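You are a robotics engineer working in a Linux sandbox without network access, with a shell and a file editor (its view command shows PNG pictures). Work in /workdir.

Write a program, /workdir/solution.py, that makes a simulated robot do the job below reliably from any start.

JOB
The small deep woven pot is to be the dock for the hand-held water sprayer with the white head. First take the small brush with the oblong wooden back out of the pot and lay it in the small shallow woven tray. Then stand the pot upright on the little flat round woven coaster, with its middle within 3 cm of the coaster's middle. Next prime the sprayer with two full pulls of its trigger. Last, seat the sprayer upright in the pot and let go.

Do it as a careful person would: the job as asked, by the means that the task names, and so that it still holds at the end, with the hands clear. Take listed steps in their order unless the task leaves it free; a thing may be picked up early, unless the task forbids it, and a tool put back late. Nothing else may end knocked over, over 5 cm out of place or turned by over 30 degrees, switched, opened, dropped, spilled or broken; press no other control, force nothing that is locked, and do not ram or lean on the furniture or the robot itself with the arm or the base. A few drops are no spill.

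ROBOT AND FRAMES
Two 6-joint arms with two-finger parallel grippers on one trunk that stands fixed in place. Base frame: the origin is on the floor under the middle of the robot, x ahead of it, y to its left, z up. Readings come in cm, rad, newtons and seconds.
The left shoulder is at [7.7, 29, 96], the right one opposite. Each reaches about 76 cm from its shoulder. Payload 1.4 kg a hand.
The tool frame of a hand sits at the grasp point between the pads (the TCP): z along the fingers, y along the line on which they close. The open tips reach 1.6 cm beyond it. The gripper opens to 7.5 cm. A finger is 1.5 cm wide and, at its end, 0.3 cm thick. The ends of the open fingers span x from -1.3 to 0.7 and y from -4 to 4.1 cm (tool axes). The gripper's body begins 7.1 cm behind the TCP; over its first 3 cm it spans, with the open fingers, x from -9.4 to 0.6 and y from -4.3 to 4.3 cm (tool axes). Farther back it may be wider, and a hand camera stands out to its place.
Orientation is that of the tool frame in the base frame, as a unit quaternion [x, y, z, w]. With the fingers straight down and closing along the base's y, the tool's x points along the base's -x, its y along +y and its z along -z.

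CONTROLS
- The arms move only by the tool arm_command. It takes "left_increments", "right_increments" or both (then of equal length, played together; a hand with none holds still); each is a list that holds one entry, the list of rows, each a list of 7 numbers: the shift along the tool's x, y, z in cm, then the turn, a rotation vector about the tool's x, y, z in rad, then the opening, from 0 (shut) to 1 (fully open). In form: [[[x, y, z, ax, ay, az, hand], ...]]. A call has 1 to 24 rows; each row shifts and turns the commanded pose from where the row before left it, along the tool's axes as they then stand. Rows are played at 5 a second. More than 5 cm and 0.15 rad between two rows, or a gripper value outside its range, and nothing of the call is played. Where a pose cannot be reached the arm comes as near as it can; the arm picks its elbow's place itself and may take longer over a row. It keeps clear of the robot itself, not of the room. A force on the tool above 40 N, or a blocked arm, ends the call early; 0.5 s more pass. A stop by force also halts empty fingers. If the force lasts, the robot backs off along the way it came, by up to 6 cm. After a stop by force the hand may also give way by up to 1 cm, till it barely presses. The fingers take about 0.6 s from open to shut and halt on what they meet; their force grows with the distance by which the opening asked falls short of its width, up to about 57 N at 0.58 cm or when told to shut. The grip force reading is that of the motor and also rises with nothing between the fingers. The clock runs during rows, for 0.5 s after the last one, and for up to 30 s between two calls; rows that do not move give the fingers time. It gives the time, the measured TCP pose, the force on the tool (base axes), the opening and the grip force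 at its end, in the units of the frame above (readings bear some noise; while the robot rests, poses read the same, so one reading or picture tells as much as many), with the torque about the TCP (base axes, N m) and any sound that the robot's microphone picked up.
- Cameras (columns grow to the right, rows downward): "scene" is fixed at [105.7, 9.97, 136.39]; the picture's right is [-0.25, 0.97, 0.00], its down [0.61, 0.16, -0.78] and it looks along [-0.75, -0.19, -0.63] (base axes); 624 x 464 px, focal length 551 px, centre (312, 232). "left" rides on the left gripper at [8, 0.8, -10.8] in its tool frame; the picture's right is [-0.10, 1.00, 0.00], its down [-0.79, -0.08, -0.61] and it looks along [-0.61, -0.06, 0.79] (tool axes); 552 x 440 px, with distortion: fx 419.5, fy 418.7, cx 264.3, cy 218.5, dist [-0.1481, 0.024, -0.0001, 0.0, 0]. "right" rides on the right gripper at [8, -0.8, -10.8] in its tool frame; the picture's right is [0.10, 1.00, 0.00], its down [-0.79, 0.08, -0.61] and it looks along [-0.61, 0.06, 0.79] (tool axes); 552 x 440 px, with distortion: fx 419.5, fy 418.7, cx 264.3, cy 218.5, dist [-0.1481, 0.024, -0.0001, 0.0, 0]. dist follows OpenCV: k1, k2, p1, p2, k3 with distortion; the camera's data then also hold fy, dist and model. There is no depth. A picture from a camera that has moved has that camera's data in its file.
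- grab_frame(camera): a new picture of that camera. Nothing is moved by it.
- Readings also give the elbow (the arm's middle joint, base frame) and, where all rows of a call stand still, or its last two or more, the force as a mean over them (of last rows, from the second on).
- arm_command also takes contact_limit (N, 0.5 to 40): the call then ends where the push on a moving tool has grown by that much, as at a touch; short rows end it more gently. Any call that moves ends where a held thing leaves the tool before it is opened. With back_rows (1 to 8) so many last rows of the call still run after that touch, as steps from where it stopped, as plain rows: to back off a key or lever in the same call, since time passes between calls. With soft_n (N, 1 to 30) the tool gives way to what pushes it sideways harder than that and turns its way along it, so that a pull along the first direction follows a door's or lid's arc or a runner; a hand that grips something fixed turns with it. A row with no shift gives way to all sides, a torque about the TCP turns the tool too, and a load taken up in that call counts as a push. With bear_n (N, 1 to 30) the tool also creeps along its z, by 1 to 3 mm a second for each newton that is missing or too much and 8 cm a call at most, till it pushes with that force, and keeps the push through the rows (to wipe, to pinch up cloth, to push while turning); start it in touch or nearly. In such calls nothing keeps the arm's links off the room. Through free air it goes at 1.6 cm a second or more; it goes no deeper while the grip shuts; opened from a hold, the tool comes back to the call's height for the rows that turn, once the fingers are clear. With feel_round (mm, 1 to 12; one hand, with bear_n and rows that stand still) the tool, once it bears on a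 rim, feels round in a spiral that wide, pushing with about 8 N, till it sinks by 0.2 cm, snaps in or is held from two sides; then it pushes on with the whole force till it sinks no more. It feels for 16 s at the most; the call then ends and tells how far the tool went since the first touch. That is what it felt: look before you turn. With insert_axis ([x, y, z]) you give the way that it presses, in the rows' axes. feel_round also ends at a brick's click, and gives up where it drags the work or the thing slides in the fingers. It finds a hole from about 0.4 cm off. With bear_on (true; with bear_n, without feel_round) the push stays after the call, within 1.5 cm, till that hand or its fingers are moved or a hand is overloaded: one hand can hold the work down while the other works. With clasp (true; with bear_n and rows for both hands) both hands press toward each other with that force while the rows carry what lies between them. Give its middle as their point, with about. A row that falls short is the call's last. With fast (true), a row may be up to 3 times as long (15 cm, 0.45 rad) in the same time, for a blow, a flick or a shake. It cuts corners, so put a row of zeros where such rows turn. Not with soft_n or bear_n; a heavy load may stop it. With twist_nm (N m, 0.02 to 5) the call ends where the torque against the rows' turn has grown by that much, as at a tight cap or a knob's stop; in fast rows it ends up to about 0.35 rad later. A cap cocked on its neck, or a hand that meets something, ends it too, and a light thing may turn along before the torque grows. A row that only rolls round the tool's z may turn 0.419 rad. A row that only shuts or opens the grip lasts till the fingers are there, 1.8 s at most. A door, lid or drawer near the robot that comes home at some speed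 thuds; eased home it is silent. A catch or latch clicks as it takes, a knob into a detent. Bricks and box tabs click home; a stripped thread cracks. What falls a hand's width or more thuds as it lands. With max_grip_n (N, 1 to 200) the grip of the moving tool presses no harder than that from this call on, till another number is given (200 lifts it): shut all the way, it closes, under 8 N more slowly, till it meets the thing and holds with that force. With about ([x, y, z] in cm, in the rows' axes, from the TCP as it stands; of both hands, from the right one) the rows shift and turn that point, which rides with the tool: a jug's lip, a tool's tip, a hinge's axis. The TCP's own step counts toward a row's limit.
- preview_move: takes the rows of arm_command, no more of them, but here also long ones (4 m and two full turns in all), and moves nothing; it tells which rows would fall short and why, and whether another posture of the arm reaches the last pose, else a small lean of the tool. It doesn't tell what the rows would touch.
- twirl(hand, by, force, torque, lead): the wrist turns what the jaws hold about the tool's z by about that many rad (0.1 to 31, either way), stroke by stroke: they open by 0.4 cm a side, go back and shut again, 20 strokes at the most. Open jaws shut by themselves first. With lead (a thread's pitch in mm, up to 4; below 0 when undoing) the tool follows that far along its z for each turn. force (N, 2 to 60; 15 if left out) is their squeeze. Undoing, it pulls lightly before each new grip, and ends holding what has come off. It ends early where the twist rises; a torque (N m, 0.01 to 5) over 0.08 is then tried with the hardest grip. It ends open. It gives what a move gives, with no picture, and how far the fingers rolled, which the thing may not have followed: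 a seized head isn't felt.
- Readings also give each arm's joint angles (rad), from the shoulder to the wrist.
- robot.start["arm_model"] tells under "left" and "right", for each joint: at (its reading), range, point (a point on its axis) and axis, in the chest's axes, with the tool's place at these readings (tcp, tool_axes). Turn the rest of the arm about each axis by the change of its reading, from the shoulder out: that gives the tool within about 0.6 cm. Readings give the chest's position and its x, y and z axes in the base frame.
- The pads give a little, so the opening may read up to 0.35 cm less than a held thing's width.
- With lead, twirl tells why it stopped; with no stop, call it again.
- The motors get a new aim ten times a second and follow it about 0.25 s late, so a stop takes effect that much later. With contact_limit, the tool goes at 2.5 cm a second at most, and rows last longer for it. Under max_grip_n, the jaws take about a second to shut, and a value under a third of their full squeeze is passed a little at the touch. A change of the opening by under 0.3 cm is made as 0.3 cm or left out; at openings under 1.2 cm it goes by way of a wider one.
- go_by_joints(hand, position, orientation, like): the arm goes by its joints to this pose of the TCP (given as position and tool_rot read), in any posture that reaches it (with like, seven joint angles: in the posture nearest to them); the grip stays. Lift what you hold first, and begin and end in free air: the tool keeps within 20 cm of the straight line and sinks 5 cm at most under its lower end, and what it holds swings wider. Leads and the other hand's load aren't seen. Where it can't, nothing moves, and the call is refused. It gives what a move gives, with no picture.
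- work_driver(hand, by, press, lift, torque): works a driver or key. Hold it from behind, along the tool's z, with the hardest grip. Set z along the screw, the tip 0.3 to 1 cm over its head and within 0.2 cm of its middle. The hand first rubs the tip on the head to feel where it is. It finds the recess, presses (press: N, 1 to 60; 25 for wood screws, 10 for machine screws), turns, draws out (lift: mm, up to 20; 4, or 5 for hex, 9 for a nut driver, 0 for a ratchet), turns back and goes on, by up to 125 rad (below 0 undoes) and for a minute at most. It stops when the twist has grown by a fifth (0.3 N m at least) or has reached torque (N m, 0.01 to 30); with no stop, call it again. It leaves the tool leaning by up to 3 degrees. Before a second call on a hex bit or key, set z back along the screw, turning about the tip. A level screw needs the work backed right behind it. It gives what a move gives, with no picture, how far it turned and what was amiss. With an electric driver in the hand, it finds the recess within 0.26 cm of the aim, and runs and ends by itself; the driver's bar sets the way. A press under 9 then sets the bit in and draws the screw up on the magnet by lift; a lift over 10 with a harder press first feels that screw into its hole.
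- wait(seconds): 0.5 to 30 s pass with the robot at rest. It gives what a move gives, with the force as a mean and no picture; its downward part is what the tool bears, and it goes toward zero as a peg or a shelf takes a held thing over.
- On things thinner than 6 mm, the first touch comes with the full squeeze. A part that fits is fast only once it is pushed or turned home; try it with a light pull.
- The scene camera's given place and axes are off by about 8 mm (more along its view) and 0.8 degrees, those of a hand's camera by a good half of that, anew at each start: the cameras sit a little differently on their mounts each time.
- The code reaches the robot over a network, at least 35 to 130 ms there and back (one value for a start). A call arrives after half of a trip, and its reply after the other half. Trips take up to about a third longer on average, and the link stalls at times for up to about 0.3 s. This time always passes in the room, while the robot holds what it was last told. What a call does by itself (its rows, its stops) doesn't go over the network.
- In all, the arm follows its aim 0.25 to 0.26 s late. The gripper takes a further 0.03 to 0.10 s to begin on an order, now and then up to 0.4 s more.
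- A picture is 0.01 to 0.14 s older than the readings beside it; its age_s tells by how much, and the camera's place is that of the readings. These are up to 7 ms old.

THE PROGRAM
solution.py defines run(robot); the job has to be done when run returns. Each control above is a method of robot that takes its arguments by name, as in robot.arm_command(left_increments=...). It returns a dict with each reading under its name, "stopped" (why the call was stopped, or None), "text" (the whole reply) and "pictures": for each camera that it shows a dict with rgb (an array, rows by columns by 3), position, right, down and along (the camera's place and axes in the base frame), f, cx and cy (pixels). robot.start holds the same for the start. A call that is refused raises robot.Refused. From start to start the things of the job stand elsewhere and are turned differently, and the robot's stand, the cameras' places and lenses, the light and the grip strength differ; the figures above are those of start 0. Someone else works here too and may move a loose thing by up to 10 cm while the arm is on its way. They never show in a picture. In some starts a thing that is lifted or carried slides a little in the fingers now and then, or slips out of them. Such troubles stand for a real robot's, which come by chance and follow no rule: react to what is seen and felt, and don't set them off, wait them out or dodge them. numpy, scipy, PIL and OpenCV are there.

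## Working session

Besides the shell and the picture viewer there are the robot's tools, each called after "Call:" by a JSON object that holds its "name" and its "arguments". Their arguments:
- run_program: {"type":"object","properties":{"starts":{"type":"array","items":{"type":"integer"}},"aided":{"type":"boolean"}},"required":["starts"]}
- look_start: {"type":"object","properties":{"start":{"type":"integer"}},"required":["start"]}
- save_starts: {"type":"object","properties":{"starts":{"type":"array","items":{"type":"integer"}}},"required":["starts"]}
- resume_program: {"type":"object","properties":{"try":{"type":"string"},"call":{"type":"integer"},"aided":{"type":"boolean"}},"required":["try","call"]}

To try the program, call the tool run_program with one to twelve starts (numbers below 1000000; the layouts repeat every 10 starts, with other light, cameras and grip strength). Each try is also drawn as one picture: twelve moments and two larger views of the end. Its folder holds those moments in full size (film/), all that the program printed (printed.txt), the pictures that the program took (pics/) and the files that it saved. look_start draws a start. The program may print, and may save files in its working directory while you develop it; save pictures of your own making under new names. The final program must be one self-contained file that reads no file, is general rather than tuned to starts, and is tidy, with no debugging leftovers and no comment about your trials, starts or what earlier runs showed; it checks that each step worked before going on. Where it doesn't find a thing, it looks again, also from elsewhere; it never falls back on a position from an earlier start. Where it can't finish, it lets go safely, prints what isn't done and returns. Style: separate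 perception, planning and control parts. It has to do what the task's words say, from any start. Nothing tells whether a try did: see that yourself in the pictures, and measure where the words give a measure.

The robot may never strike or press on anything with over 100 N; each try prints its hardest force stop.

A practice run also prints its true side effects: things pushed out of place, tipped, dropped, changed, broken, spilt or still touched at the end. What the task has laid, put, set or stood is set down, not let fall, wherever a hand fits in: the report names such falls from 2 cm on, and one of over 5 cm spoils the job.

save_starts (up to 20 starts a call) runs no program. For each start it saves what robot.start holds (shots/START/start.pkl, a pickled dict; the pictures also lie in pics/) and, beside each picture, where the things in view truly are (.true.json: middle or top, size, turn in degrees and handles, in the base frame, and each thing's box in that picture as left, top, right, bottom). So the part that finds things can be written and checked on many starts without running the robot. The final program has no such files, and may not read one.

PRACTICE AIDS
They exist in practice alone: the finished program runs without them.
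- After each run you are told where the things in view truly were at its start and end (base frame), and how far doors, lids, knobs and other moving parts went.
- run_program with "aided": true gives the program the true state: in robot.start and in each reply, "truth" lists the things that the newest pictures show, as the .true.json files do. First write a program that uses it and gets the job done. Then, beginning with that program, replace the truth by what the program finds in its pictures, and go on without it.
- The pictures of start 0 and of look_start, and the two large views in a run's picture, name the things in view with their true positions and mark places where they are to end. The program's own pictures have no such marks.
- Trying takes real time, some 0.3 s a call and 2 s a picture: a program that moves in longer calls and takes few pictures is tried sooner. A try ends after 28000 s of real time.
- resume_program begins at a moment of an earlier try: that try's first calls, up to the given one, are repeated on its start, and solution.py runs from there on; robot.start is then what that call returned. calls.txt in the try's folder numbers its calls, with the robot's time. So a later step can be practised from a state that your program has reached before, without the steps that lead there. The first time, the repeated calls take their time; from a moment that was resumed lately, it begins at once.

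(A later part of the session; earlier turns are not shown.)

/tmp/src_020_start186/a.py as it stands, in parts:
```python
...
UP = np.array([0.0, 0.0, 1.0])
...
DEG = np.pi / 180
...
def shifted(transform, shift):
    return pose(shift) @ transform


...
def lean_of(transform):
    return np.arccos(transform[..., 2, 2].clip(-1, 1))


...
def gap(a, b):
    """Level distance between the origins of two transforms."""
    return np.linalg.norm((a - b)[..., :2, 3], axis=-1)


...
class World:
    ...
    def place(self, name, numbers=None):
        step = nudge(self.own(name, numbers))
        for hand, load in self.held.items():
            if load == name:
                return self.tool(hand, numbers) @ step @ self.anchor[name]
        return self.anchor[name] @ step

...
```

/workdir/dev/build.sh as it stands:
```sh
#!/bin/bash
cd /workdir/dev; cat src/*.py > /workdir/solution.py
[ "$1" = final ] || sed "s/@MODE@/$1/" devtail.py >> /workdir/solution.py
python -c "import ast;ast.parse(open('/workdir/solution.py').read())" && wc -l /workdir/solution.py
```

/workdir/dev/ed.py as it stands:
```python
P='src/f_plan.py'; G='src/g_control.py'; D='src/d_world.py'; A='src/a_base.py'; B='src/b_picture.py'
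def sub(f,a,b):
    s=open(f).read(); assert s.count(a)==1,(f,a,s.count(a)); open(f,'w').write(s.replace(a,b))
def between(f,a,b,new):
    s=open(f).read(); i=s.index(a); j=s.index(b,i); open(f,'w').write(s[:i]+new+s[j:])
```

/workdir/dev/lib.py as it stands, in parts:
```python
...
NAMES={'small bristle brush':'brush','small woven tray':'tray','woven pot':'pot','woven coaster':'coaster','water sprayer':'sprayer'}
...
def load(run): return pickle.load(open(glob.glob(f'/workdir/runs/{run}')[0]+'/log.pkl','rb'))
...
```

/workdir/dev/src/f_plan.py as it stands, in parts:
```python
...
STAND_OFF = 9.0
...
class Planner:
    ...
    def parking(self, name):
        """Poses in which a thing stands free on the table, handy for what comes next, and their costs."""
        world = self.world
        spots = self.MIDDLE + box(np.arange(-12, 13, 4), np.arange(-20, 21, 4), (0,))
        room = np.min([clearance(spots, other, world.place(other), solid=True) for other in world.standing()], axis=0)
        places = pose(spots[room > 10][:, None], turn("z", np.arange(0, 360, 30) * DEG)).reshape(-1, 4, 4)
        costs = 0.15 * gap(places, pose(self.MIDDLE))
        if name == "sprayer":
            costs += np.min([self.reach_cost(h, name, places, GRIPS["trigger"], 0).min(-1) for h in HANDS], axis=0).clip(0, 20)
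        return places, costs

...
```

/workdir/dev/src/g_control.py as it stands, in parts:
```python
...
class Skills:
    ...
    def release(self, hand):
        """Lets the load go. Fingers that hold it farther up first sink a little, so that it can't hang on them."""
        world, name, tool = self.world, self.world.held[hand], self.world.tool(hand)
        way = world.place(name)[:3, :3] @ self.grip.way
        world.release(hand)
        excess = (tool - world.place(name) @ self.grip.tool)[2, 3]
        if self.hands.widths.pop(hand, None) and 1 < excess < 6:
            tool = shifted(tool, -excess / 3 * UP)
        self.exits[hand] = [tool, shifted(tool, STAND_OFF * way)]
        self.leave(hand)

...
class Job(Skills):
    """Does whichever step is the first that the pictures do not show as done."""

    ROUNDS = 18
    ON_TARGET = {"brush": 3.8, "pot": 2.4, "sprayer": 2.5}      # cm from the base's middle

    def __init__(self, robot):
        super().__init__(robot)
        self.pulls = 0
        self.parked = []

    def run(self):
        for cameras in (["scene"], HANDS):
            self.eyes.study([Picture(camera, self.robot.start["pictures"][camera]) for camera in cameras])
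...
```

Call:
{"name": "run_program", "arguments": {"starts": [186,195,196,197,198,199,200,201,202,203,206,207], "aided": true}}

```text
start 186: the program ran to its end; ended at 204 s after 137 calls; force stops 0; side effects: none; picture: runs/021_start186/film.png
truly, at the start (base frame, cm): small bristle brush middle [54.6, -9.0, 74.1], turned -90.0 degrees; small woven tray middle [59.3, -30.2, 73.1], turned -170.0 degrees; woven pot middle [54.6, -9.0, 75.0], turned -90.0 degrees; woven coaster middle [74.1, -5.2, 72.2], turned -151.0 degrees; trigger of the sprayer middle [67.6, 10.9, 89.1], turned to -0.0 degrees (shut 0.0, open 20.0); water sprayer middle [67.6, 7.0, 79.8], turned -90.0 degrees; woven pot top [54.6, -9.0, 72.3], turned -90.0 degrees; spray head of the water sprayer middle [67.6, 8.7, 83.1], turned -90.0 degrees
truly, at the end (base frame, cm): small bristle brush middle [59.6, -30.3, 74.1], turned -154.0 degrees; small woven tray middle [59.3, -30.2, 73.1], turned -170.0 degrees; woven pot middle [73.6, -4.6, 75.3], turned -76.0 degrees; woven coaster middle [74.1, -5.2, 72.2], turned -151.0 degrees; trigger of the sprayer middle [76.2, -1.0, 89.9], turned to -0.0 degrees (shut 0.0, open 20.0); water sprayer middle [74.9, -4.7, 80.6], turned -109.0 degrees; peeled vine middle [30.6, 47.5, 72.1]; whole vine middle [45.1, 41.3, 72.4]; whole vine middle [46.2, 42.0, 72.4]; lid middle [46.0, -59.0, 83.9], turned -90.0 degrees; whole vine middle [46.2, 50.9, 72.4]; whole vine middle [36.3, 56.3, 72.4]; wood varnish tin middle [46.0, -59.0, 77.8], turned -90.0 degrees; whole vine middle [40.0, 66.3, 72.7]; long whole vine middle [30.3, 67.5, 72.2]
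truly, parts that move: trigger of the sprayer turns from 0 (shut) to 20 (open) degrees: -0 at the start, -0 to 20 on the way, -0 at the end
The job is done.

start 195: the program ran to its end; ended at 183 s after 130 calls; force stops 0; side effects: none; picture: runs/021_start195/film.png
truly, at the start (base frame, cm): small bristle brush middle [47.0, 16.5, 74.1], turned -90.0 degrees; small woven tray middle [43.3, -13.7, 73.1], turned -148.0 degrees; woven pot middle [47.0, 16.5, 75.0], turned -90.0 degrees; woven coaster middle [68.6, 13.4, 72.2], turned -164.0 degrees; trigger of the sprayer middle [60.0, 36.4, 89.1], turned to -0.0 degrees (shut 0.0, open 20.0); water sprayer middle [60.0, 32.5, 79.8], turned -90.0 degrees; woven pot top [47.0, 16.5, 72.3], turned -90.0 degrees; spray head of the water sprayer middle [60.0, 34.2, 83.1], turned -90.0 degrees; whole vine middle [45.1, 51.3, 72.4]; whole vine middle [46.2, 52.0, 72.4]
truly, at the end (base frame, cm): small bristle brush middle [43.5, -14.0, 74.1], turned -68.0 degrees; small woven tray middle [43.3, -13.7, 73.1], turned -148.0 degrees; woven pot middle [69.1, 13.2, 75.3], turned -99.0 degrees; woven coaster middle [68.6, 13.4, 72.2], turned -164.0 degrees; trigger of the sprayer middle [72.1, 16.1, 89.9], turned to -0.0 degrees (shut 0.0, open 20.0); water sprayer middle [69.7, 13.0, 80.6], turned -129.0 degrees; lid middle [46.0, -49.0, 83.9], turned -90.0 degrees; wood varnish tin middle [46.0, -49.0, 77.8], turned -90.0 degrees; whole vine middle [45.1, 51.3, 72.4]; peeled vine middle [30.6, 57.5, 72.1]; whole vine middle [46.2, 52.0, 72.4]; whole vine middle [46.2, 60.9, 72.4]; whole vine middle [36.3, 66.3, 72.4]; paint brush middle [66.0, -21.5, 72.8], turned 85.0 degrees
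truly, parts that move: trigger of the sprayer turns from 0 (shut) to 20 (open) degrees: -0 at the start, -0 to 20 on the way, -0 at the end
The job is done.

start 196: the program ran to its end; ended at 227 s after 158 calls; force stops 0; side effects: none; picture: runs/021_start196/film.png
truly, at the start (base frame, cm): small bristle brush middle [54.6, -9.0, 74.1], turned -90.0 degrees; small woven tray middle [59.3, -30.2, 73.1], turned -170.0 degrees; woven pot middle [54.6, -9.0, 75.0], turned -90.0 degrees; woven coaster middle [74.1, -5.2, 72.2], turned -151.0 degrees; trigger of the sprayer middle [67.6, 10.9, 89.1], turned to -0.0 degrees (shut 0.0, open 20.0); water sprayer middle [67.6, 7.0, 79.8], turned -90.0 degrees; woven pot top [54.6, -9.0, 72.3], turned -90.0 degrees; spray head of the water sprayer middle [67.6, 8.7, 83.1], turned -90.0 degrees
truly, at the end (base frame, cm): small bristle brush middle [59.4, -30.2, 74.1], turned -150.0 degrees; small woven tray middle [59.3, -30.2, 73.1], turned -170.0 degrees; woven pot middle [74.2, -5.5, 75.3], turned -68.0 degrees; trigger of the sprayer middle [77.7, -2.0, 89.9], turned to -0.0 degrees (shut 0.0, open 20.0); water sprayer middle [75.7, -5.4, 80.6], turned -120.0 degrees; peeled vine middle [30.6, 47.5, 72.1]; whole vine middle [45.1, 41.3, 72.4]; whole vine middle [46.2, 42.0, 72.4]; lid middle [46.0, -59.0, 83.9], turned -90.0 degrees; whole vine middle [46.2, 50.9, 72.4]; wood varnish tin middle [46.0, -59.0, 77.8], turned -90.0 degrees; long whole vine middle [30.3, 67.5, 72.2]
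truly, parts that move: trigger of the sprayer turns from 0 (shut) to 20 (open) degrees: -0 at the start, -0 to 20 on the way, -0 at the end
Trying to seat the sprayer in the pot: the sprayer has slipped
The job is done.

start 197: the program ran to its end; ended at 186 s after 131 calls; force stops 0; side effects: none; picture: runs/021_start197/film.png
truly, at the start (base frame, cm): small bristle brush middle [52.0, -3.9, 74.1], turned -90.0 degrees; small woven tray middle [44.3, -23.5, 73.1], turned 112.0 degrees; woven pot middle [52.0, -3.9, 75.0], turned -90.0 degrees; woven coaster middle [72.4, 0.2, 72.2], turned -28.0 degrees; trigger of the sprayer middle [65.0, 16.0, 89.1], turned to -0.0 degrees (shut 0.0, open 20.0); water sprayer middle [65.0, 12.1, 79.8], turned -90.0 degrees; woven pot top [52.0, -3.9, 72.3], turned -90.0 degrees; spray head of the water sprayer middle [65.0, 13.8, 83.1], turned -90.0 degrees
truly, at the end (base frame, cm): small bristle brush middle [45.0, -23.1, 74.1], turned -129.0 degrees; small woven tray middle [44.3, -23.5, 73.1], turned 112.0 degrees; woven pot middle [70.9, 0.0, 75.3], turned -99.0 degrees; woven coaster middle [72.4, 0.2, 72.2], turned -27.0 degrees; trigger of the sprayer middle [73.4, 3.5, 89.9], turned to -0.0 degrees (shut 0.0, open 20.0); water sprayer middle [72.2, -0.3, 80.6], turned -108.0 degrees; whole vine middle [50.1, 41.3, 72.4]; whole vine middle [51.2, 42.0, 72.4]; lid middle [51.0, -59.0, 83.9], turned -90.0 degrees; whole vine middle [41.3, 56.3, 72.4]; whole vine middle [51.2, 50.9, 72.4]; wood varnish tin middle [51.0, -59.0, 77.8], turned -90.0 degrees; long whole vine middle [35.3, 67.5, 72.2]; whole vine middle [45.0, 66.3, 72.7]
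truly, parts that move: trigger of the sprayer turns from 0 (shut) to 20 (open) degrees: -0 at the start, -0 to 20 on the way, -0 at the end
The job is done.

start 198: the program ran to its end; ended at 201 s after 132 calls; force stops 0; side effects: none; picture: runs/021_start198/film.png
truly, at the start (base frame, cm): small bristle brush middle [47.0, 1.9, 74.1], turned -90.0 degrees; small woven tray middle [43.6, -22.7, 73.1], turned -8.0 degrees; woven pot middle [47.0, 1.9, 75.0], turned -90.0 degrees; woven coaster middle [66.3, 2.2, 72.2], turned -152.0 degrees; trigger of the sprayer middle [60.0, 21.8, 89.1], turned to -0.0 degrees (shut 0.0, open 20.0); water sprayer middle [60.0, 17.9, 79.8], turned -90.0 degrees; woven pot top [47.0, 1.9, 72.3], turned -90.0 degrees; spray head of the water sprayer middle [60.0, 19.6, 83.1], turned -90.0 degrees
truly, at the end (base frame, cm): small bristle brush middle [43.7, -23.1, 74.1], turned -120.0 degrees; small woven tray middle [43.6, -22.7, 73.1], turned -8.0 degrees; woven pot middle [67.3, 2.4, 75.3], turned -115.0 degrees; woven coaster middle [66.3, 2.2, 72.2], turned -152.0 degrees; trigger of the sprayer middle [69.5, 6.7, 89.9], turned to -0.0 degrees (shut 0.0, open 20.0); water sprayer middle [68.3, 3.0, 80.6], turned -108.0 degrees; lid middle [46.0, -54.0, 83.9], turned -90.0 degrees; peeled vine middle [30.6, 52.5, 72.1]; whole vine middle [45.1, 46.3, 72.4]; wood varnish tin middle [46.0, -54.0, 77.8], turned -90.0 degrees; whole vine middle [46.2, 47.0, 72.4]; whole vine middle [46.2, 55.9, 72.4]; whole vine middle [36.3, 61.3, 72.4]; paint brush middle [66.0, -36.1, 72.8], turned 85.0 degrees
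truly, parts that move: trigger of the sprayer turns from 0 (shut) to 20 (open) degrees: -0 at the start, -0 to 20 on the way, -0 at the end
The job is done.

start 199: the program ran to its end; ended at 190 s after 132 calls; force stops 0; side effects: none; picture: runs/021_start199/film.png
truly, at the start (base frame, cm): small bristle brush middle [47.0, -0.6, 74.1], turned -90.0 degrees; small woven tray middle [46.9, -31.9, 73.1], turned -36.0 degrees; woven pot middle [47.0, -0.6, 75.0], turned -90.0 degrees; woven coaster middle [64.7, -1.4, 72.2], turned 11.0 degrees; trigger of the sprayer middle [60.0, 19.3, 89.1], turned to -0.0 degrees (shut 0.0, open 20.0); water sprayer middle [60.0, 15.4, 79.8], turned -90.0 degrees; woven pot top [47.0, -0.6, 72.3], turned -90.0 degrees; spray head of the water sprayer middle [60.0, 17.1, 83.1], turned -90.0 degrees; whole vine middle [45.1, 41.3, 72.4]; whole vine middle [46.2, 42.0, 72.4]; peeled vine middle [30.6, 47.5, 72.1]
truly, at the end (base frame, cm): small bristle brush middle [47.1, -31.9, 74.1], turned -139.0 degrees; small woven tray middle [46.9, -31.9, 73.1], turned -36.0 degrees; woven pot middle [65.1, -0.8, 75.3], turned -119.0 degrees; woven coaster middle [64.7, -1.4, 72.2], turned 11.0 degrees; trigger of the sprayer middle [67.8, 2.8, 89.9], turned to -0.0 degrees (shut 0.0, open 20.0); water sprayer middle [66.4, -0.9, 80.6], turned -111.0 degrees; peeled vine middle [30.6, 47.5, 72.1]; whole vine middle [45.1, 41.3, 72.4]; whole vine middle [46.2, 42.0, 72.4]; lid middle [46.0, -59.0, 83.9], turned -90.0 degrees; whole vine middle [36.3, 56.3, 72.4]; whole vine middle [46.2, 50.9, 72.4]; wood varnish tin middle [46.0, -59.0, 77.8], turned -90.0 degrees; whole vine middle [40.0, 66.3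, 72.7]; long whole vine middle [30.3, 67.5, 72.2]; paint brush middle [66.0, -38.6, 72.8], turned 85.0 degrees
truly, parts that move: trigger of the sprayer turns from 0 (shut) to 20 (open) degrees: -0 at the start, -0 to 20 on the way, -0 at the end
The job is done.

start 200: the program ran to its end; ended at 178 s after 131 calls; force stops 0; side effects: none; picture: runs/021_start200/film.png
truly, at the start (base frame, cm): small bristle brush middle [39.2, -4.0, 74.1], turned -90.0 degrees; small woven tray middle [37.7, -23.3, 73.1], turned -164.0 degrees; woven pot middle [39.2, -4.0, 75.0], turned -90.0 degrees; woven coaster middle [63.7, -3.6, 72.2], turned 13.0 degrees; trigger of the sprayer middle [52.2, 15.9, 89.1], turned to -0.0 degrees (shut 0.0, open 20.0); water sprayer middle [52.2, 12.0, 79.8], turned -90.0 degrees; woven pot top [39.2, -4.0, 72.3], turned -90.0 degrees; spray head of the water sprayer middle [52.2, 13.7, 83.1], turned -90.0 degrees
truly, at the end (base frame, cm): small bristle brush middle [37.8, -23.1, 74.1], turned -120.0 degrees; small woven tray middle [37.7, -23.3, 73.1], turned -164.0 degrees; woven pot middle [63.9, -3.4, 75.3], turned -108.0 degrees; trigger of the sprayer middle [66.9, 0.1, 89.9], turned to -0.0 degrees (shut 0.0, open 20.0); water sprayer middle [65.1, -3.4, 80.6], turned -118.0 degrees; lid middle [46.0, -54.0, 83.9], turned -90.0 degrees; peeled vine middle [30.6, 52.5, 72.1]; whole vine middle [45.1, 46.3, 72.4]; whole vine middle [46.2, 47.0, 72.4]; wood varnish tin middle [46.0, -54.0, 77.8], turned -90.0 degrees; whole vine middle [46.2, 55.9, 72.4]; whole vine middle [36.3, 61.3, 72.4]; paint brush middle [58.2, -42.0, 72.8], turned 85.0 degrees
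truly, parts that move: trigger of the sprayer turns from 0 (shut) to 20 (open) degrees: -0 at the start, -0 to 20 on the way, -0 at the end
The job is done.

start 201: the program ran to its end; ended at 184 s after 130 calls; force stops 0; side effects: none; picture: runs/021_start201/film.png
truly, at the start (base frame, cm): small bristle brush middle [38.1, 1.0, 74.1], turned -90.0 degrees; small woven tray middle [38.0, -25.3, 73.1], turned -1.0 degrees; woven pot middle [38.1, 1.0, 75.0], turned -90.0 degrees; woven coaster middle [61.7, 1.9, 72.2], turned -115.0 degrees; trigger of the sprayer middle [51.1, 20.9, 89.1], turned to -0.0 degrees (shut 0.0, open 20.0); water sprayer middle [51.1, 17.0, 79.8], turned -90.0 degrees; woven pot top [38.1, 1.0, 72.3], turned -90.0 degrees; spray head of the water sprayer middle [51.1, 18.7, 83.1], turned -90.0 degrees; lid middle [46.0, -49.0, 83.9], turned -90.0 degrees
truly, at the end (base frame, cm): small bristle brush middle [38.3, -25.2, 74.1], turned -138.0 degrees; small woven tray middle [38.0, -25.3, 73.1], turned -1.0 degrees; woven pot middle [62.3, 1.8, 75.3], turned -111.0 degrees; trigger of the sprayer middle [65.4, 5.0, 89.9], turned to -0.0 degrees (shut 0.0, open 20.0); water sprayer middle [63.5, 1.5, 80.6], turned -118.0 degrees; lid middle [46.0, -49.0, 83.9], turned -90.0 degrees; wood varnish tin middle [46.0, -49.0, 77.8], turned -90.0 degrees; whole vine middle [45.1, 51.3, 72.4]; whole vine middle [46.2, 52.0, 72.4]; peeled vine middle [30.6, 57.5, 72.1]; paint brush middle [57.1, -37.0, 72.8], turned 85.0 degrees; whole vine middle [46.2, 60.9, 72.4]; whole vine middle [36.3, 66.3, 72.4]
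truly, parts that move: trigger of the sprayer turns from 0 (shut) to 20 (open) degrees: -0 at the start, -0 to 20 on the way, -0 at the end
The job is done.

start 202: the program ran to its end; ended at 183 s after 136 calls; force stops 0; side effects: none; picture: runs/021_start202/film.png
truly, at the start (base frame, cm): small bristle brush middle [47.0, -11.8, 74.1], turned -90.0 degrees; small woven tray middle [45.0, -32.4, 73.1], turned 90.0 degrees; woven pot middle [47.0, -11.8, 75.0], turned -90.0 degrees; woven coaster middle [67.9, -13.2, 72.2], turned -130.0 degrees; trigger of the sprayer middle [60.0, 8.1, 89.1], turned to -0.0 degrees (shut 0.0, open 20.0); water sprayer middle [60.0, 4.2, 79.8], turned -90.0 degrees; woven pot top [47.0, -11.8, 72.3], turned -90.0 degrees; spray head of the water sprayer middle [60.0, 5.9, 83.1], turned -90.0 degrees; lid middle [46.0, -49.0, 83.9], turned -90.0 degrees; wood varnish tin middle [46.0, -49.0, 77.8], turned -90.0 degrees
truly, at the end (base frame, cm): small bristle brush middle [45.1, -32.3, 74.1], turned -139.0 degrees; small woven tray middle [45.0, -32.4, 73.1], turned 90.0 degrees; woven pot middle [68.5, -13.1, 75.3], turned -97.0 degrees; woven coaster middle [67.9, -13.2, 72.2], turned -130.0 degrees; trigger of the sprayer middle [72.0, -9.8, 89.9], turned to -0.0 degrees (shut 0.0, open 20.0); water sprayer middle [69.9, -13.2, 80.6], turned -122.0 degrees; lid middle [46.0, -49.0, 83.9], turned -90.0 degrees; wood varnish tin middle [46.0, -49.0, 77.8], turned -90.0 degrees; whole vine middle [45.1, 51.3, 72.4]; whole vine middle [46.2, 52.0, 72.4]; peeled vine middle [30.6, 57.5, 72.1]; paint brush middle [66.0, -49.8, 72.8], turned 85.0 degrees
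truly, parts that move: trigger of the sprayer turns from 0 (shut) to 20 (open) degrees: -0 at the start, -0 to 20 on the way, -0 at the end
The job is done.

start 203: the program ran to its end; ended at 179 s after 133 calls; force stops 0; side effects: none; picture: runs/021_start203/film.png
truly, at the start (base frame, cm): small bristle brush middle [48.0, -9.0, 74.1], turned -90.0 degrees; small woven tray middle [50.3, -29.3, 73.1], turned -66.0 degrees; woven pot middle [48.0, -9.0, 75.0], turned -90.0 degrees; woven coaster middle [69.9, -5.9, 72.2], turned -134.0 degrees; trigger of the sprayer middle [61.0, 10.9, 89.1], turned to -0.0 degrees (shut 0.0, open 20.0); water sprayer middle [61.0, 7.0, 79.8], turned -90.0 degrees; woven pot top [48.0, -9.0, 72.3], turned -90.0 degrees; spray head of the water sprayer middle [61.0, 8.7, 83.1], turned -90.0 degrees
truly, at the end (base frame, cm): small bristle brush middle [50.7, -29.3, 74.1], turned -139.0 degrees; small woven tray middle [50.3, -29.3, 73.1], turned -66.0 degrees; woven pot middle [70.0, -5.7, 75.3], turned -105.0 degrees; trigger of the sprayer middle [73.0, -1.9, 89.9], turned to -0.0 degrees (shut 0.0, open 20.0); water sprayer middle [71.2, -5.4, 80.6], turned -118.0 degrees; whole vine middle [50.1, 41.3, 72.4]; whole vine middle [51.2, 42.0, 72.4]; lid middle [51.0, -59.0, 83.9], turned -90.0 degrees; whole vine middle [51.2, 50.9, 72.4]; wood varnish tin middle [51.0, -59.0, 77.8], turned -90.0 degrees; long whole vine middle [35.3, 67.5, 72.2]; paint brush middle [67.0, -47.0, 72.8], turned 85.0 degrees
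truly, parts that move: trigger of the sprayer turns from 0 (shut) to 20 (open) degrees: -0 at the start, -0 to 20 on the way, -0 at the end
The job is done.

start 206: the program ran to its end; ended at 197 s after 133 calls; force stops 0; side effects: none; picture: runs/021_start206/film.png
truly, at the start (base frame, cm): small bristle brush middle [54.6, -9.0, 74.1], turned -90.0 degrees; small woven tray middle [59.3, -30.2, 73.1], turned -170.0 degrees; woven pot middle [54.6, -9.0, 75.0], turned -90.0 degrees; woven coaster middle [74.1, -5.2, 72.2], turned -151.0 degrees; trigger of the sprayer middle [67.6, 10.9, 89.1], turned to -0.0 degrees (shut 0.0, open 20.0); water sprayer middle [67.6, 7.0, 79.8], turned -90.0 degrees; woven pot top [54.6, -9.0, 72.3], turned -90.0 degrees; spray head of the water sprayer middle [67.6, 8.7, 83.1], turned -90.0 degrees
truly, at the end (base frame, cm): small bristle brush middle [59.4, -30.3, 74.1], turned -152.0 degrees; small woven tray middle [59.3, -30.2, 73.1], turned -170.0 degrees; woven pot middle [74.0, -6.0, 75.3], turned -68.0 degrees; woven coaster middle [74.1, -5.2, 72.2], turned -151.0 degrees; trigger of the sprayer middle [76.1, -1.6, 89.9], turned to -0.0 degrees (shut 0.0, open 20.0); water sprayer middle [74.8, -5.4, 80.6], turned -108.0 degrees; peeled vine middle [30.6, 47.5, 72.1]; whole vine middle [45.1, 41.3, 72.4]; whole vine middle [46.2, 42.0, 72.4]; lid middle [46.0, -59.0, 83.9], turned -90.0 degrees; wood varnish tin middle [46.0, -59.0, 77.8], turned -90.0 degrees; long whole vine middle [30.3, 67.5, 72.2]
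truly, parts that move: trigger of the sprayer turns from 0 (shut) to 20 (open) degrees: -0 at the start, -0 to 20 on the way, -0 at the end
The job is done.

start 207: the program ran to its end; ended at 236 s after 169 calls; force stops 0; side effects: none; picture: runs/021_start207/film.png
truly, at the start (base frame, cm): small bristle brush middle [52.0, -3.9, 74.1], turned -90.0 degrees; small woven tray middle [44.3, -23.5, 73.1], turned 112.0 degrees; woven pot middle [52.0, -3.9, 75.0], turned -90.0 degrees; woven coaster middle [72.4, 0.2, 72.2], turned -28.0 degrees; trigger of the sprayer middle [65.0, 16.0, 89.1], turned to -0.0 degrees (shut 0.0, open 20.0); water sprayer middle [65.0, 12.1, 79.8], turned -90.0 degrees; woven pot top [52.0, -3.9, 72.3], turned -90.0 degrees; spray head of the water sprayer middle [65.0, 13.8, 83.1], turned -90.0 degrees
truly, at the end (base frame, cm): small bristle brush middle [44.2, -23.6, 74.1], turned -120.0 degrees; small woven tray middle [44.3, -23.5, 73.1], turned 112.0 degrees; woven pot middle [72.0, -0.3, 75.3], turned -102.0 degrees; trigger of the sprayer middle [74.1, 3.6, 89.9], turned to -0.0 degrees (shut 0.0, open 20.0); water sprayer middle [73.0, -0.2, 80.6], turned -107.0 degrees; peeled vine middle [35.6, 47.5, 72.1]; whole vine middle [50.1, 41.3, 72.4]; whole vine middle [51.2, 42.0, 72.4]; lid middle [51.0, -59.0, 83.9], turned -90.0 degrees; whole vine middle [41.3, 56.3, 72.4]; whole vine middle [51.2, 50.9, 72.4]; wood varnish tin middle [51.0, -59.0, 77.8], turned -90.0 degrees; long whole vine middle [35.3, 67.5, 72.2]; whole vine middle [45.0, 66.3, 72.7]
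truly, parts that move: trigger of the sprayer turns from 0 (shut) to 20 (open) degrees: -0 at the start, -0 to 20 on the way, -0 at the end
The job is done.
```

```bash
cd /workdir/dev; python hz.py 021 2>&1 | tail -40 | cut -c1-170; python sl.py 020 021 2>&1 | awk 'NF>1' | cut -c1-250; python rp.py 021_start207 -v -r 1,125 2>&1 | awk '/^ *[0-9]+ [lr] /{print $1,$2,$3}' | awk '{k=$2" "$3; if(k!=p) printf "%s:%s ", $1,k; p=k}' | cut -c1-1800
```

```text
021_start186 138 calls
021_start195 131 calls
021_start196 159 calls 
   66 pot (was held) moved [-0.1 -0.3 -0.8] since 65 tilt 8->0 yaw -67.0->-69.0 hand 8
021_start197 132 calls 
   65 pot (was held) moved [ 0.3 -0.4 -0.5] since 64 tilt 7->0 yaw -99.0->-98.0 hand 6
021_start198 133 calls
021_start199 133 calls
021_start200 132 calls 
   15 brush in hand [ 0.6 -0.   2. ] tilt 0->0 o3.48 foot 72.7
021_start201 131 calls
021_start202 137 calls
021_start203 134 calls
021_start206 134 calls
021_start207 170 calls 
   53 pot in hand [-0.1  0.4  0.9] tilt 3->10 o0.49 foot 75.2 
   61 pot in hand [-0.8  0.4 -0.2] tilt 9->5 o0.46 foot 75.5 
   62 pot in hand [ 1.6 -0.1  0.2] tilt 5->2 o0.46 foot 73.9 
   69 pot moved [-1.3 -0.2  0. ] since 68 tilt 0->0 yaw -84.0->-93.0 hand 5 
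   118 pot in hand [ 2.2 -0.8  0.1] tilt 5->5 o0.49 foot 74.5 
   119 pot in hand [-2.2  0.6 -0.2] tilt 5->2 o0.49 foot 72.3
020_start184 105 sprayer dt 2.0 dz 4.5 o 3.6>2.3 f4 foot 72.0>72.0 tilt 0 LEFT
020_start188 16 brush dt 2.8 dz 7.7 o 3.5>0.0 f44 foot 74.5>72.4 tilt 0 LEFT
020_start193 110 sprayer dt 3.5 dz 9.7 o 3.6>1.3 f0 foot 73.4>72.0 tilt 0 LEFT
020_start194 103 sprayer dt 2.5 dz 3.6 o 3.6>2.2 f19 foot 72.0>72.0 tilt 2 LEFT
021_start196 111 sprayer dt 2.0 dz 2.2 o 3.6>3.7 f0 foot 72.0>71.9 tilt 4 
2:l watch/go 4:r reach/go 6:r reach/set_opening 9:r reach/settle 15:r pick/set_opening 16:r pick/take_weight 17:r pick/settle 18:r move/put 26:r put/settle 27:r move/put 29:r put/touch_down 32:r leave/set_opening 33:r release/leave 40:r watch/go 41:l reach/go 43:l reach/set_opening 46:l reach/settle 51:l pick/set_opening 52:l pick/take_weight 53:l pick/settle 54:l move/put 61:l put/settle 64:l move/put 66:l put/touch_down 68:l leave/set_opening 69:l release/leave 76:l reach/go 78:l reach/set_opening 81:l reach/settle 86:l prime/set_opening 88:l prime 89:l prime/set_opening 91:l prime 92:l let_go/leave 96:l watch/go 98:r reach/go 100:r reach/set_opening 103:r reach/settle 110:r pick/set_opening 111:r pick/take_weight 112:r pick/settle 113:r move/put 118:r put/settle 119:r move/put 121:r put/touch_down 123:r leave/set_opening 124:r release/leave 
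```

```bash
cd /workdir/dev; python rp.py 021_start207 -t -v -r 50,170 2>&1 | cut -c1-280 | awk 'NR<=26 || (NR>62)' | tail -95
```

```text
 50 l reach/settle n4 at[49.1 -8.2 76.5] m[ 0.2 -0.3  0.3] 1d o4.41 F[-5  4  2]   
 51 l pick/set_opening n2 at[49.4 -8.3 76.9] m[ 0.3 -0.1  0.4] 1d o0.68 F[-2  1  2]   
 52 l pick/take_weight n4 at[49.3 -8.  78.9] m[-0.3  0.4 -1.9] 2d o0.65 F[ 5 -5 -6]   
 53 l pick/settle n3 at[49.4 -8.5 81.7] m[-0.2  0.5 -0.5] 1d o0.49 F[-1  1 -5]   
 54 l move/put n5 at[53.8 -7.5 81.6] m[ 0.1 -0.7  1.7] 2d o0.46 F[-6  4  1]   
 55 l move/put n5 at[59.2 -5.9 81.1] m[ 0.  -0.1 -0.1] 0d o0.46 F[-10   6   2]   
 56 l move/put n5 at[64.6 -4.4 81.3] m[-0.   0.   0.1] 0d o0.46 F[-10   5   2]   
 57 l move/put n4 at[69.  -3.5 80.8] m[ 0.1 -0.1 -0.1] 1d o0.46 F[-15   7   3]   
     58s: tra 60/1.00, pot 31/0.66, coa 20/1.00, bru 60/1.00, spr 113/0.96 59l: pot 14/0.78 60r: tra 34/1.00, coa XX 0/0.00, bru 50/0.83, spr 16/1.00 || tra(-0.4,0.1) pot*(-0.1,-0.1,t-4) coa(-0.3,0.1) bru(-0.1,0.3,1d) spr(-0.4,0.2,0d)
        left in pot: [-2.5 -5.2  5.5] az -29 tilt 55 roll 2
 61 l put/settle n1 at[68.2 -3.  80.1] m[ 0.1  0.6 -0.8] 0d o0.46 F[ 1 -1  0]   
 62 l put/settle n1 at[67.6 -3.1 79.5] m[-0.4  0.1 -1.4] 2d o0.46 F[ 4 -2 -3]   
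 63 l put/settle n3 at[69.1 -3.5 85.1] m[ 0.2 -0.4  1.8] 1d o0.46 F[-3  2  0]   
 64 l move/put n10 at[68.1 -3.6 77.6] m[ 0.7 -0.1  1.4] 2d o0.46 F[-7  3  3]   
 65 l move/put n3 at[68.2 -3.2 77.7] m[-0.  -0.6 -0.1] 2d o0.46 F[-1  1  1]   
 66 l put/touch_down n3 at[68.4 -3.2 77.6] m[0.1 0.1 0.8] 1d o0.46 F[-1  0  3]   
 67 l put/touch_down n2 at[68.4 -3.2 77.6] m[-0.2  0.2 -1.1] 1d o0.46 F[-3  2  1]   
 68 l leave/set_opening n4 at[68.2 -3.1 77.3] m[-0.2  0.1 -0.3] 0d o4.35 F[-6  3  1]   
 69 l release/leave n5 at[67.  -2.4 77.7] m[-0.5  0.3 -1.7] 2d o4.35 F[13 -7 -4]   
 70 l release/leave n4 at[65.8 -1.9 80.9] m[ 0.2 -0.1  0.3] 1d o4.35 F[10 -5 -3]   
 71 l release/leave n3 at[64.1 -0.7 82.8] m[-0.1 -0.1  0.1] 0d o4.35 F[12 -7 -3]   
 72 l release/leave n2 at[63.1 -0.4 84.1] m[0.2 0.  0.1] 0d o4.35 F[ 6 -4 -2]   
     73l: pot 21/0.75 || pot(1.0,-0.6)
        left in pot: [-7.7 -1.4 12.2] az -29 tilt 56 roll 2
     74s: tra 58/0.97, pot 46/0.77, coa 18/1.00, bru 60/1.00, spr 112/0.96 || tra(-0.3,0.0) pot(0.4,-0.3) coa(-0.2,0.0) bru(0.1,0.2,1d) spr(-0.2,0.1,-0d)
     75s: tra 59/0.98, pot 46/0.77, coa 21/1.00, bru 60/1.00, spr 109/0.92 || tra(-0.2,0.0) pot(0.2,-0.3) coa(-0.1,0.0) bru(0.1,0.2,1d) spr(-0.1,0.1,-0d)
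109 r reach/settle n4 at[70.8 -4.  78.7] m[0.1 0.1 0.2] 0d o4.41 F[-12  -6   3]   
110 r pick/set_opening n2 at[70.9 -3.8 79. ] m[0.2 0.2 0.3] 1d o0.51 F[3 2 1]   
111 r pick/take_weight n5 at[70.8 -4.  80.8] m[-0.7 -0.4 -3.2] 4d o0.49 F[14  7 -5]   
112 r pick/settle n2 at[70.8 -3.8 83.6] m[ 0.2 -0.2  0.3] 1d o0.49 F[ 9  3 -2]   
113 r move/put n5 at[71.9 -4.7 83.8] m[0.1 0.3 1.9] 1d o0.49 F[-11  -4   1]   
114 r move/put n4 at[72.6 -5.4 83.2] m[0.  0.1 0. ] 0d o0.49 F[-10  -4   1]   
     115s: tra 60/1.00, pot 36/0.78, bru 56/0.93, spr 110/0.96 116r: pot 15/0.75 117l: tra 31/0.66, pot XX 18/0.56, coa 29/0.74, bru 55/0.92, spr 161/0.98 || tra(-0.0,-0.3) pot*(0.5,-0.8) coa(0.3,-0.3) bru(0.3,-0.2,0d) spr(0.4,-0.4,-0d)
        right in pot: [ 0.  -5.8  5.4] az 2 tilt 56 roll 2
118 r put/settle n1 at[72.3 -5.4 83.8] m[0.2 0.  0.8] 1d o0.49 F[-7 -2  1]   
119 r move/put n5 at[72.2 -5.3 79.1] m[ 0.2  0.3 -0.4] 1d o0.49 F[4 3 1]   
120 r move/put n1 at[72.  -5.7 79.4] m[-0.4 -0.2 -0.2] 1d o0.49 F[-13  -6   3]   
121 r put/touch_down n2 at[72.4 -5.6 79.3] m[0.2 0.  0.3] 0d o0.49 F[-10  -4   2]   
122 r put/touch_down n1 at[72.4 -5.5 79.4] m[ 0.  -0.  -0.3] 0d o0.47 F[ 8  3 -1]   
123 r leave/set_opening n4 at[72.5 -5.5 79.7] m[ 0.  -0.   0.3] 0d o4.39 F[-8 -3  2]   
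124 r release/leave n6 at[71.4 -5.7 80.1] m[ 0.  -0.5 -1. ] 1d o4.39 F[11  4 -3]   
125 r release/leave n4 at[69.  -5.7 81.4] m[-0.4 -0.1 -0.9] 1d o4.39 F[14  6 -3]   
126 r release/leave n4 at[67.5 -5.5 84.4] m[0.  0.1 0.1] 0d o4.39 F[10  4 -2]   
127 r release/leave n2 at[66.3 -5.6 85.7] m[0.1 0.  0.1] 0d o4.39 F[ 7  3 -2]   
     128r: pot 29/0.91 || pot(0.9,-0.4)
        right in pot: [-6.4 -5.9 12.6] az 2 tilt 56 roll 1
     129s: tra 59/0.98, pot 55/0.92, bru 56/0.93, spr 110/0.96 || tra(-0.0,-0.2) pot(0.6,-0.5) bru(0.4,-0.2,0d) spr(0.4,-0.3,-0d)
     130s: tra 59/0.98, pot 55/0.92, bru 56/0.93, spr 104/0.91 || tra(-0.0,-0.2) pot(0.5,-0.6) bru(0.4,-0.2,0d) spr(0.4,-0.3,-0d)
131 r reach/go n18 at[57.6  3.8 98.1] m[-0.4 -0.2  1.1] 1d o4.39 F[-6 -3  2]   
132 r reach/go n6 at[59.6  5.3 88.2] m[0.2 0.1 0.2] 0d o4.39 F[-5 -2  2]   
133 r reach/set_opening n2 at[59.6  5.4 88.2] m[-0.  0.  0.] 0d o6.48 F[-4 -3  3]   
     134s: tra 59/0.98, pot 55/0.92, bru 58/0.97, spr 110/0.96 135r: spr 63/0.79 || tra(-0.0,-0.2) pot(0.5,-0.6) bru(0.4,-0.1,0d) spr(0.4,-0.3,-1d)
        right in sprayer: [-8.1  4.7 15. ] az -29 tilt 90 roll 1
136 r reach/settle n3 at[61.4  8.3 87.9] m[ 0.1 -0.1  0.3] 1d o6.48 F[-10  -5   4]   
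     137r: spr 58/0.79 || spr(0.4,-0.3,-1d)
        right in sprayer: [-5.2  2.9 14.7] az -30 tilt 90 roll -0
138 r reach/settle n2 at[62.5 10.5 88.1] m[0.  0.  0.1] 0d o6.48 F[-7 -5  3]   
     139r: spr 47/0.85 || spr(0.3,-0.4,-2d)
        right in sprayer: [-2.7  1.5 15.1] az -29 tilt 90 roll -0
140 r reach/settle n1 at[62.2 10.1 87.2] m[-0.  -0.1 -2.3] 2d o6.48 F[ 6  3 -4]   
141 r reach/settle n1 at[62.3 10.2 88.2] m[0.  0.  0.4] 0d o6.48 F[ 7  3 -4]   
142 r reach/settle n7 at[63.9 13.  88.2] m[0.1 0.  2. ] 2d o6.48 F[-14  -7   4]   
143 r pick/set_opening n2 at[63.9 13.1 88.1] m[ 0.   0.1 -0.1] 0d o3.59 F[-3 -2  2]   
144 r pick/take_weight n7 at[63.9 13.1 90.2] m[-0.2 -0.1 -5.8] 8d o3.59 F[ 9  4 -4]   
145 r pick/settle n4 at[63.8 13.  95.7] m[-0.5 -0.3 -1. ] 1d o3.59 F[-1  0 -7]   
146 r move/put n5 at[65.8  9.7 97. ] m[-0.1  0.4  0.5] 1d o3.59 F[ 8  4 -4]   
147 r move/put n5 at[68.   5.5 96.9] m[-0.  0. -0.] 1d o3.59 F[ 8  4 -4]   
148 r move/put n5 at[70.3  1.3 96.9] m[-0.1 -0.   0.4] 1d o3.59 F[ 5  2 -4]   
149 r move/put n2 at[71.2 -0.2 96.7] m[-0.2  0.   1.1] 1d o3.59 F[-8 -2 -1]   
     150s: tra 59/0.98, pot 40/0.85, bru 56/0.93, spr 94/0.97 151r: spr 15/1.00 152l: tra 36/0.75, pot XX 22/0.45, bru 44/0.73, spr 127/0.98 || tra(-0.0,-0.2) pot(0.5,-0.6) bru(0.3,-0.1,0d) spr*(-0.1,-0.4,-4d)
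        right in sprayer: [-0.3  0.2 14.9] az -29 tilt 90 roll -1
153 r put/settle n1 at[71.5 -0.5 96.8] m[ 0.1 -0.1  0.3] 1d o3.59 F[-8 -4 -3]   
154 r move/put n9 at[71.6 -0.6 89.6] m[ 0.7 -0.  -0.1] 0d o3.59 F[-4 -2 -1]   
155 r move/put n1 at[71.6 -0.4 89.3] m[0.1 0.1 0.2] 1d o3.59 F[-7 -2  0]   
156 r put/touch_down n2 at[71.6 -0.3 89.1] m[0.1 0.  0.5] 1d o3.59 F[-8 -2  0]   
157 r put/touch_down n2 at[71.7 -0.3 89. ] m[0.2 0.1 0.6] 1d o3.59 F[-8 -3  1]   
158 r put/touch_down n4 at[71.7 -0.  89. ] m[0.5 0.3 2.4] 5d o3.59 F[ 2  0 -2]   
159 r leave/set_opening n4 at[71.8 -0.2 88.9] m[ 0.1 -0.1 -0. ] 0d o6.50 F[-1 -2  0]   
160 r release/leave n4 at[70.3 -1.2 88.9] m[-0.   0.2 -0.9] 1d o6.50 F[11  5 -5]   
161 r release/leave n3 at[68.2 -3.  88.8] m[ 0.1 -0.1 -0.1] 0d o6.50 F[ 7  3 -4]   
162 r release/leave n3 at[66.  -4.8 88.8] m[-0.1 -0.1 -0. ] 0d o6.50 F[ 8  3 -4]   
163 r release/leave n2 at[64.7 -5.9 88.8] m[0.1 0.  0. ] 0d o6.50 F[ 5  2 -4]   
     164r: spr 44/0.83 || spr(-1.3,-1.8,-10d) JUMP spr 1.9
        right in sprayer: [-6.5  3.5 15.9] az -23 tilt 92 roll -2
     165s: tra 38/1.00, pot 39/0.89, bru 58/0.97, spr 76/0.61, coa XX 0/0.00 || tra(-0.1,-0.2) pot(0.4,-0.6) bru(0.3,-0.1,0d) spr(-0.5,-1.0,-9d)
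166 l watch/go n5 at[30.1 34.1 97.3] m[-0.2 -0.2  0.1] 1d o7.50 F[-3 -2 -2]   
167 r watch/go n18 at[ 55.5 -27.3  95.1] m[0.2 0.  0.4] 1d o6.50 F[ 6  1 -1]   
168 r watch/go n15 at[ 29.7 -34.9  97.1] m[-0.1 -0.4  0.2] 0d o6.50 F[ 3 -1  2]   
     169s: tra 59/0.98, pot 42/0.91, bru 58/0.97, spr 114/0.93 || tra(-0.1,-0.1) pot(0.4,-0.7) bru(0.3,-0.1,-0d) spr(-0.4,-0.8,-7d)
The job is done.
```

```bash
cd /workdir/dev; cat > fin.py <<'E'
"""true final offsets, and how far each release moved the load: fin.py GLOB..."""
from lib import *
R={}
for g in sys.argv[1:]:
  for d in sorted(glob.glob(f'/workdir/runs/{g}*')):
    if not os.path.exists(d+'/log.pkl'): continue
    L=pickle.load(open(d+'/log.pkl','rb')); T={}
    for n,k,r in L:
        for t in r.get('truth') or []:
            if t['name'] in NAMES and 'centre' in t: T[NAMES[t['name']]]=np.array(t['centre'][:2],float)
    f=lambda a,b: np.linalg.norm(T[a]-T[b])
    R.setdefault(int(d[-1]),[]).append((f('pot','coaster'),f('brush','tray'),f('sprayer','pot')))
for l in sorted(R):
    a=np.array(R[l]); print(l,'pot',np.round(a[:,0],1),'brush max %.1f sprayer max %.1f'%(a[:,1].max(),np.sort(a[:,2])[-1]))
E
timeout 560 python fin.py 012 014 016 017 018 020 021 2>&1 | tail -12
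python - <<'E'
from ed import *
sub(G,"self.exits[hand] = [tool, shifted(tool, STAND_OFF * way)]","self.exits[hand] = [tool, shifted(tool, 3 * way[2] * UP), shifted(tool, STAND_OFF * way)]")
E
```

```text
0 pot [0.2 0.4 0.5 0.7 0.4 0.3 0.3] brush max 1.3 sprayer max 19.6
1 pot [0.6 0.7 0.4 0.9 0.3 1.2 0.3 0.6] brush max 0.7 sprayer max 2.2
2 pot [0.4 0.3 0.7 0.7 0.6 0.8 0.8 0.6] brush max 0.8 sprayer max 1.5
3 pot [0.5 0.3 0.4 1.2 0.5 1.5 0.5 0.2] brush max 0.7 sprayer max 1.6
4 pot [0.7 0.3 0.2 0.5 0.8 0.6 0.1] brush max 0.4 sprayer max 1.4
5 pot [0.5 0.2 0.3 0.5 0.3 0.4 0.5] brush max 0.8 sprayer max 2.1
6 pot [ 0.1  0.6  0.9  1.4  0.5 33.1  0.8  0.3  0.8] brush max 1.1 sprayer max 21.9
7 pot [0.5 0.8 2.  0.3 0.9 1.7 1.5 0.7] brush max 1.0 sprayer max 1.3
8 pot [0.9 0.2 0.3 0.4 0.7 0.4 1. ] brush max 0.8 sprayer max 1.5
9 pot [0.5 0.5 0.4 0.7 0.3 0.5 0.7] brush max 0.8 sprayer max 1.5
```

```bash
cd /workdir/dev; python - <<'E'
from ed import *
sub(G,"""    ON_TARGET = {"brush": 3.8, "pot": 2.4, "sprayer": 2.5}      # cm from the base's middle
""","""    ON_TARGET = {"brush": 3.8, "pot": 2.0, "sprayer": 2.5}      # cm from the base's middle
    POT_LIMIT = 2.7                                             # the same, once the next step has begun
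""")
sub(G,"""        world = self.world
        return (not world.lost & {name, base} and name not in self.loose and lean_of(world.place(name)) < 10 * DEG
                and gap(world.place(name), world.place(base)) < self.ON_TARGET[name])
""","""        world = self.world
        limit = self.POT_LIMIT if name == "pot" and self.pulls else self.ON_TARGET[name]
        return (not world.lost & {name, base} and name not in self.loose and lean_of(world.place(name)) < 10 * DEG
                and gap(world.place(name), world.place(base)) < limit)
""")
E
./build.sh
```

```text
1557 /workdir/solution.py
```

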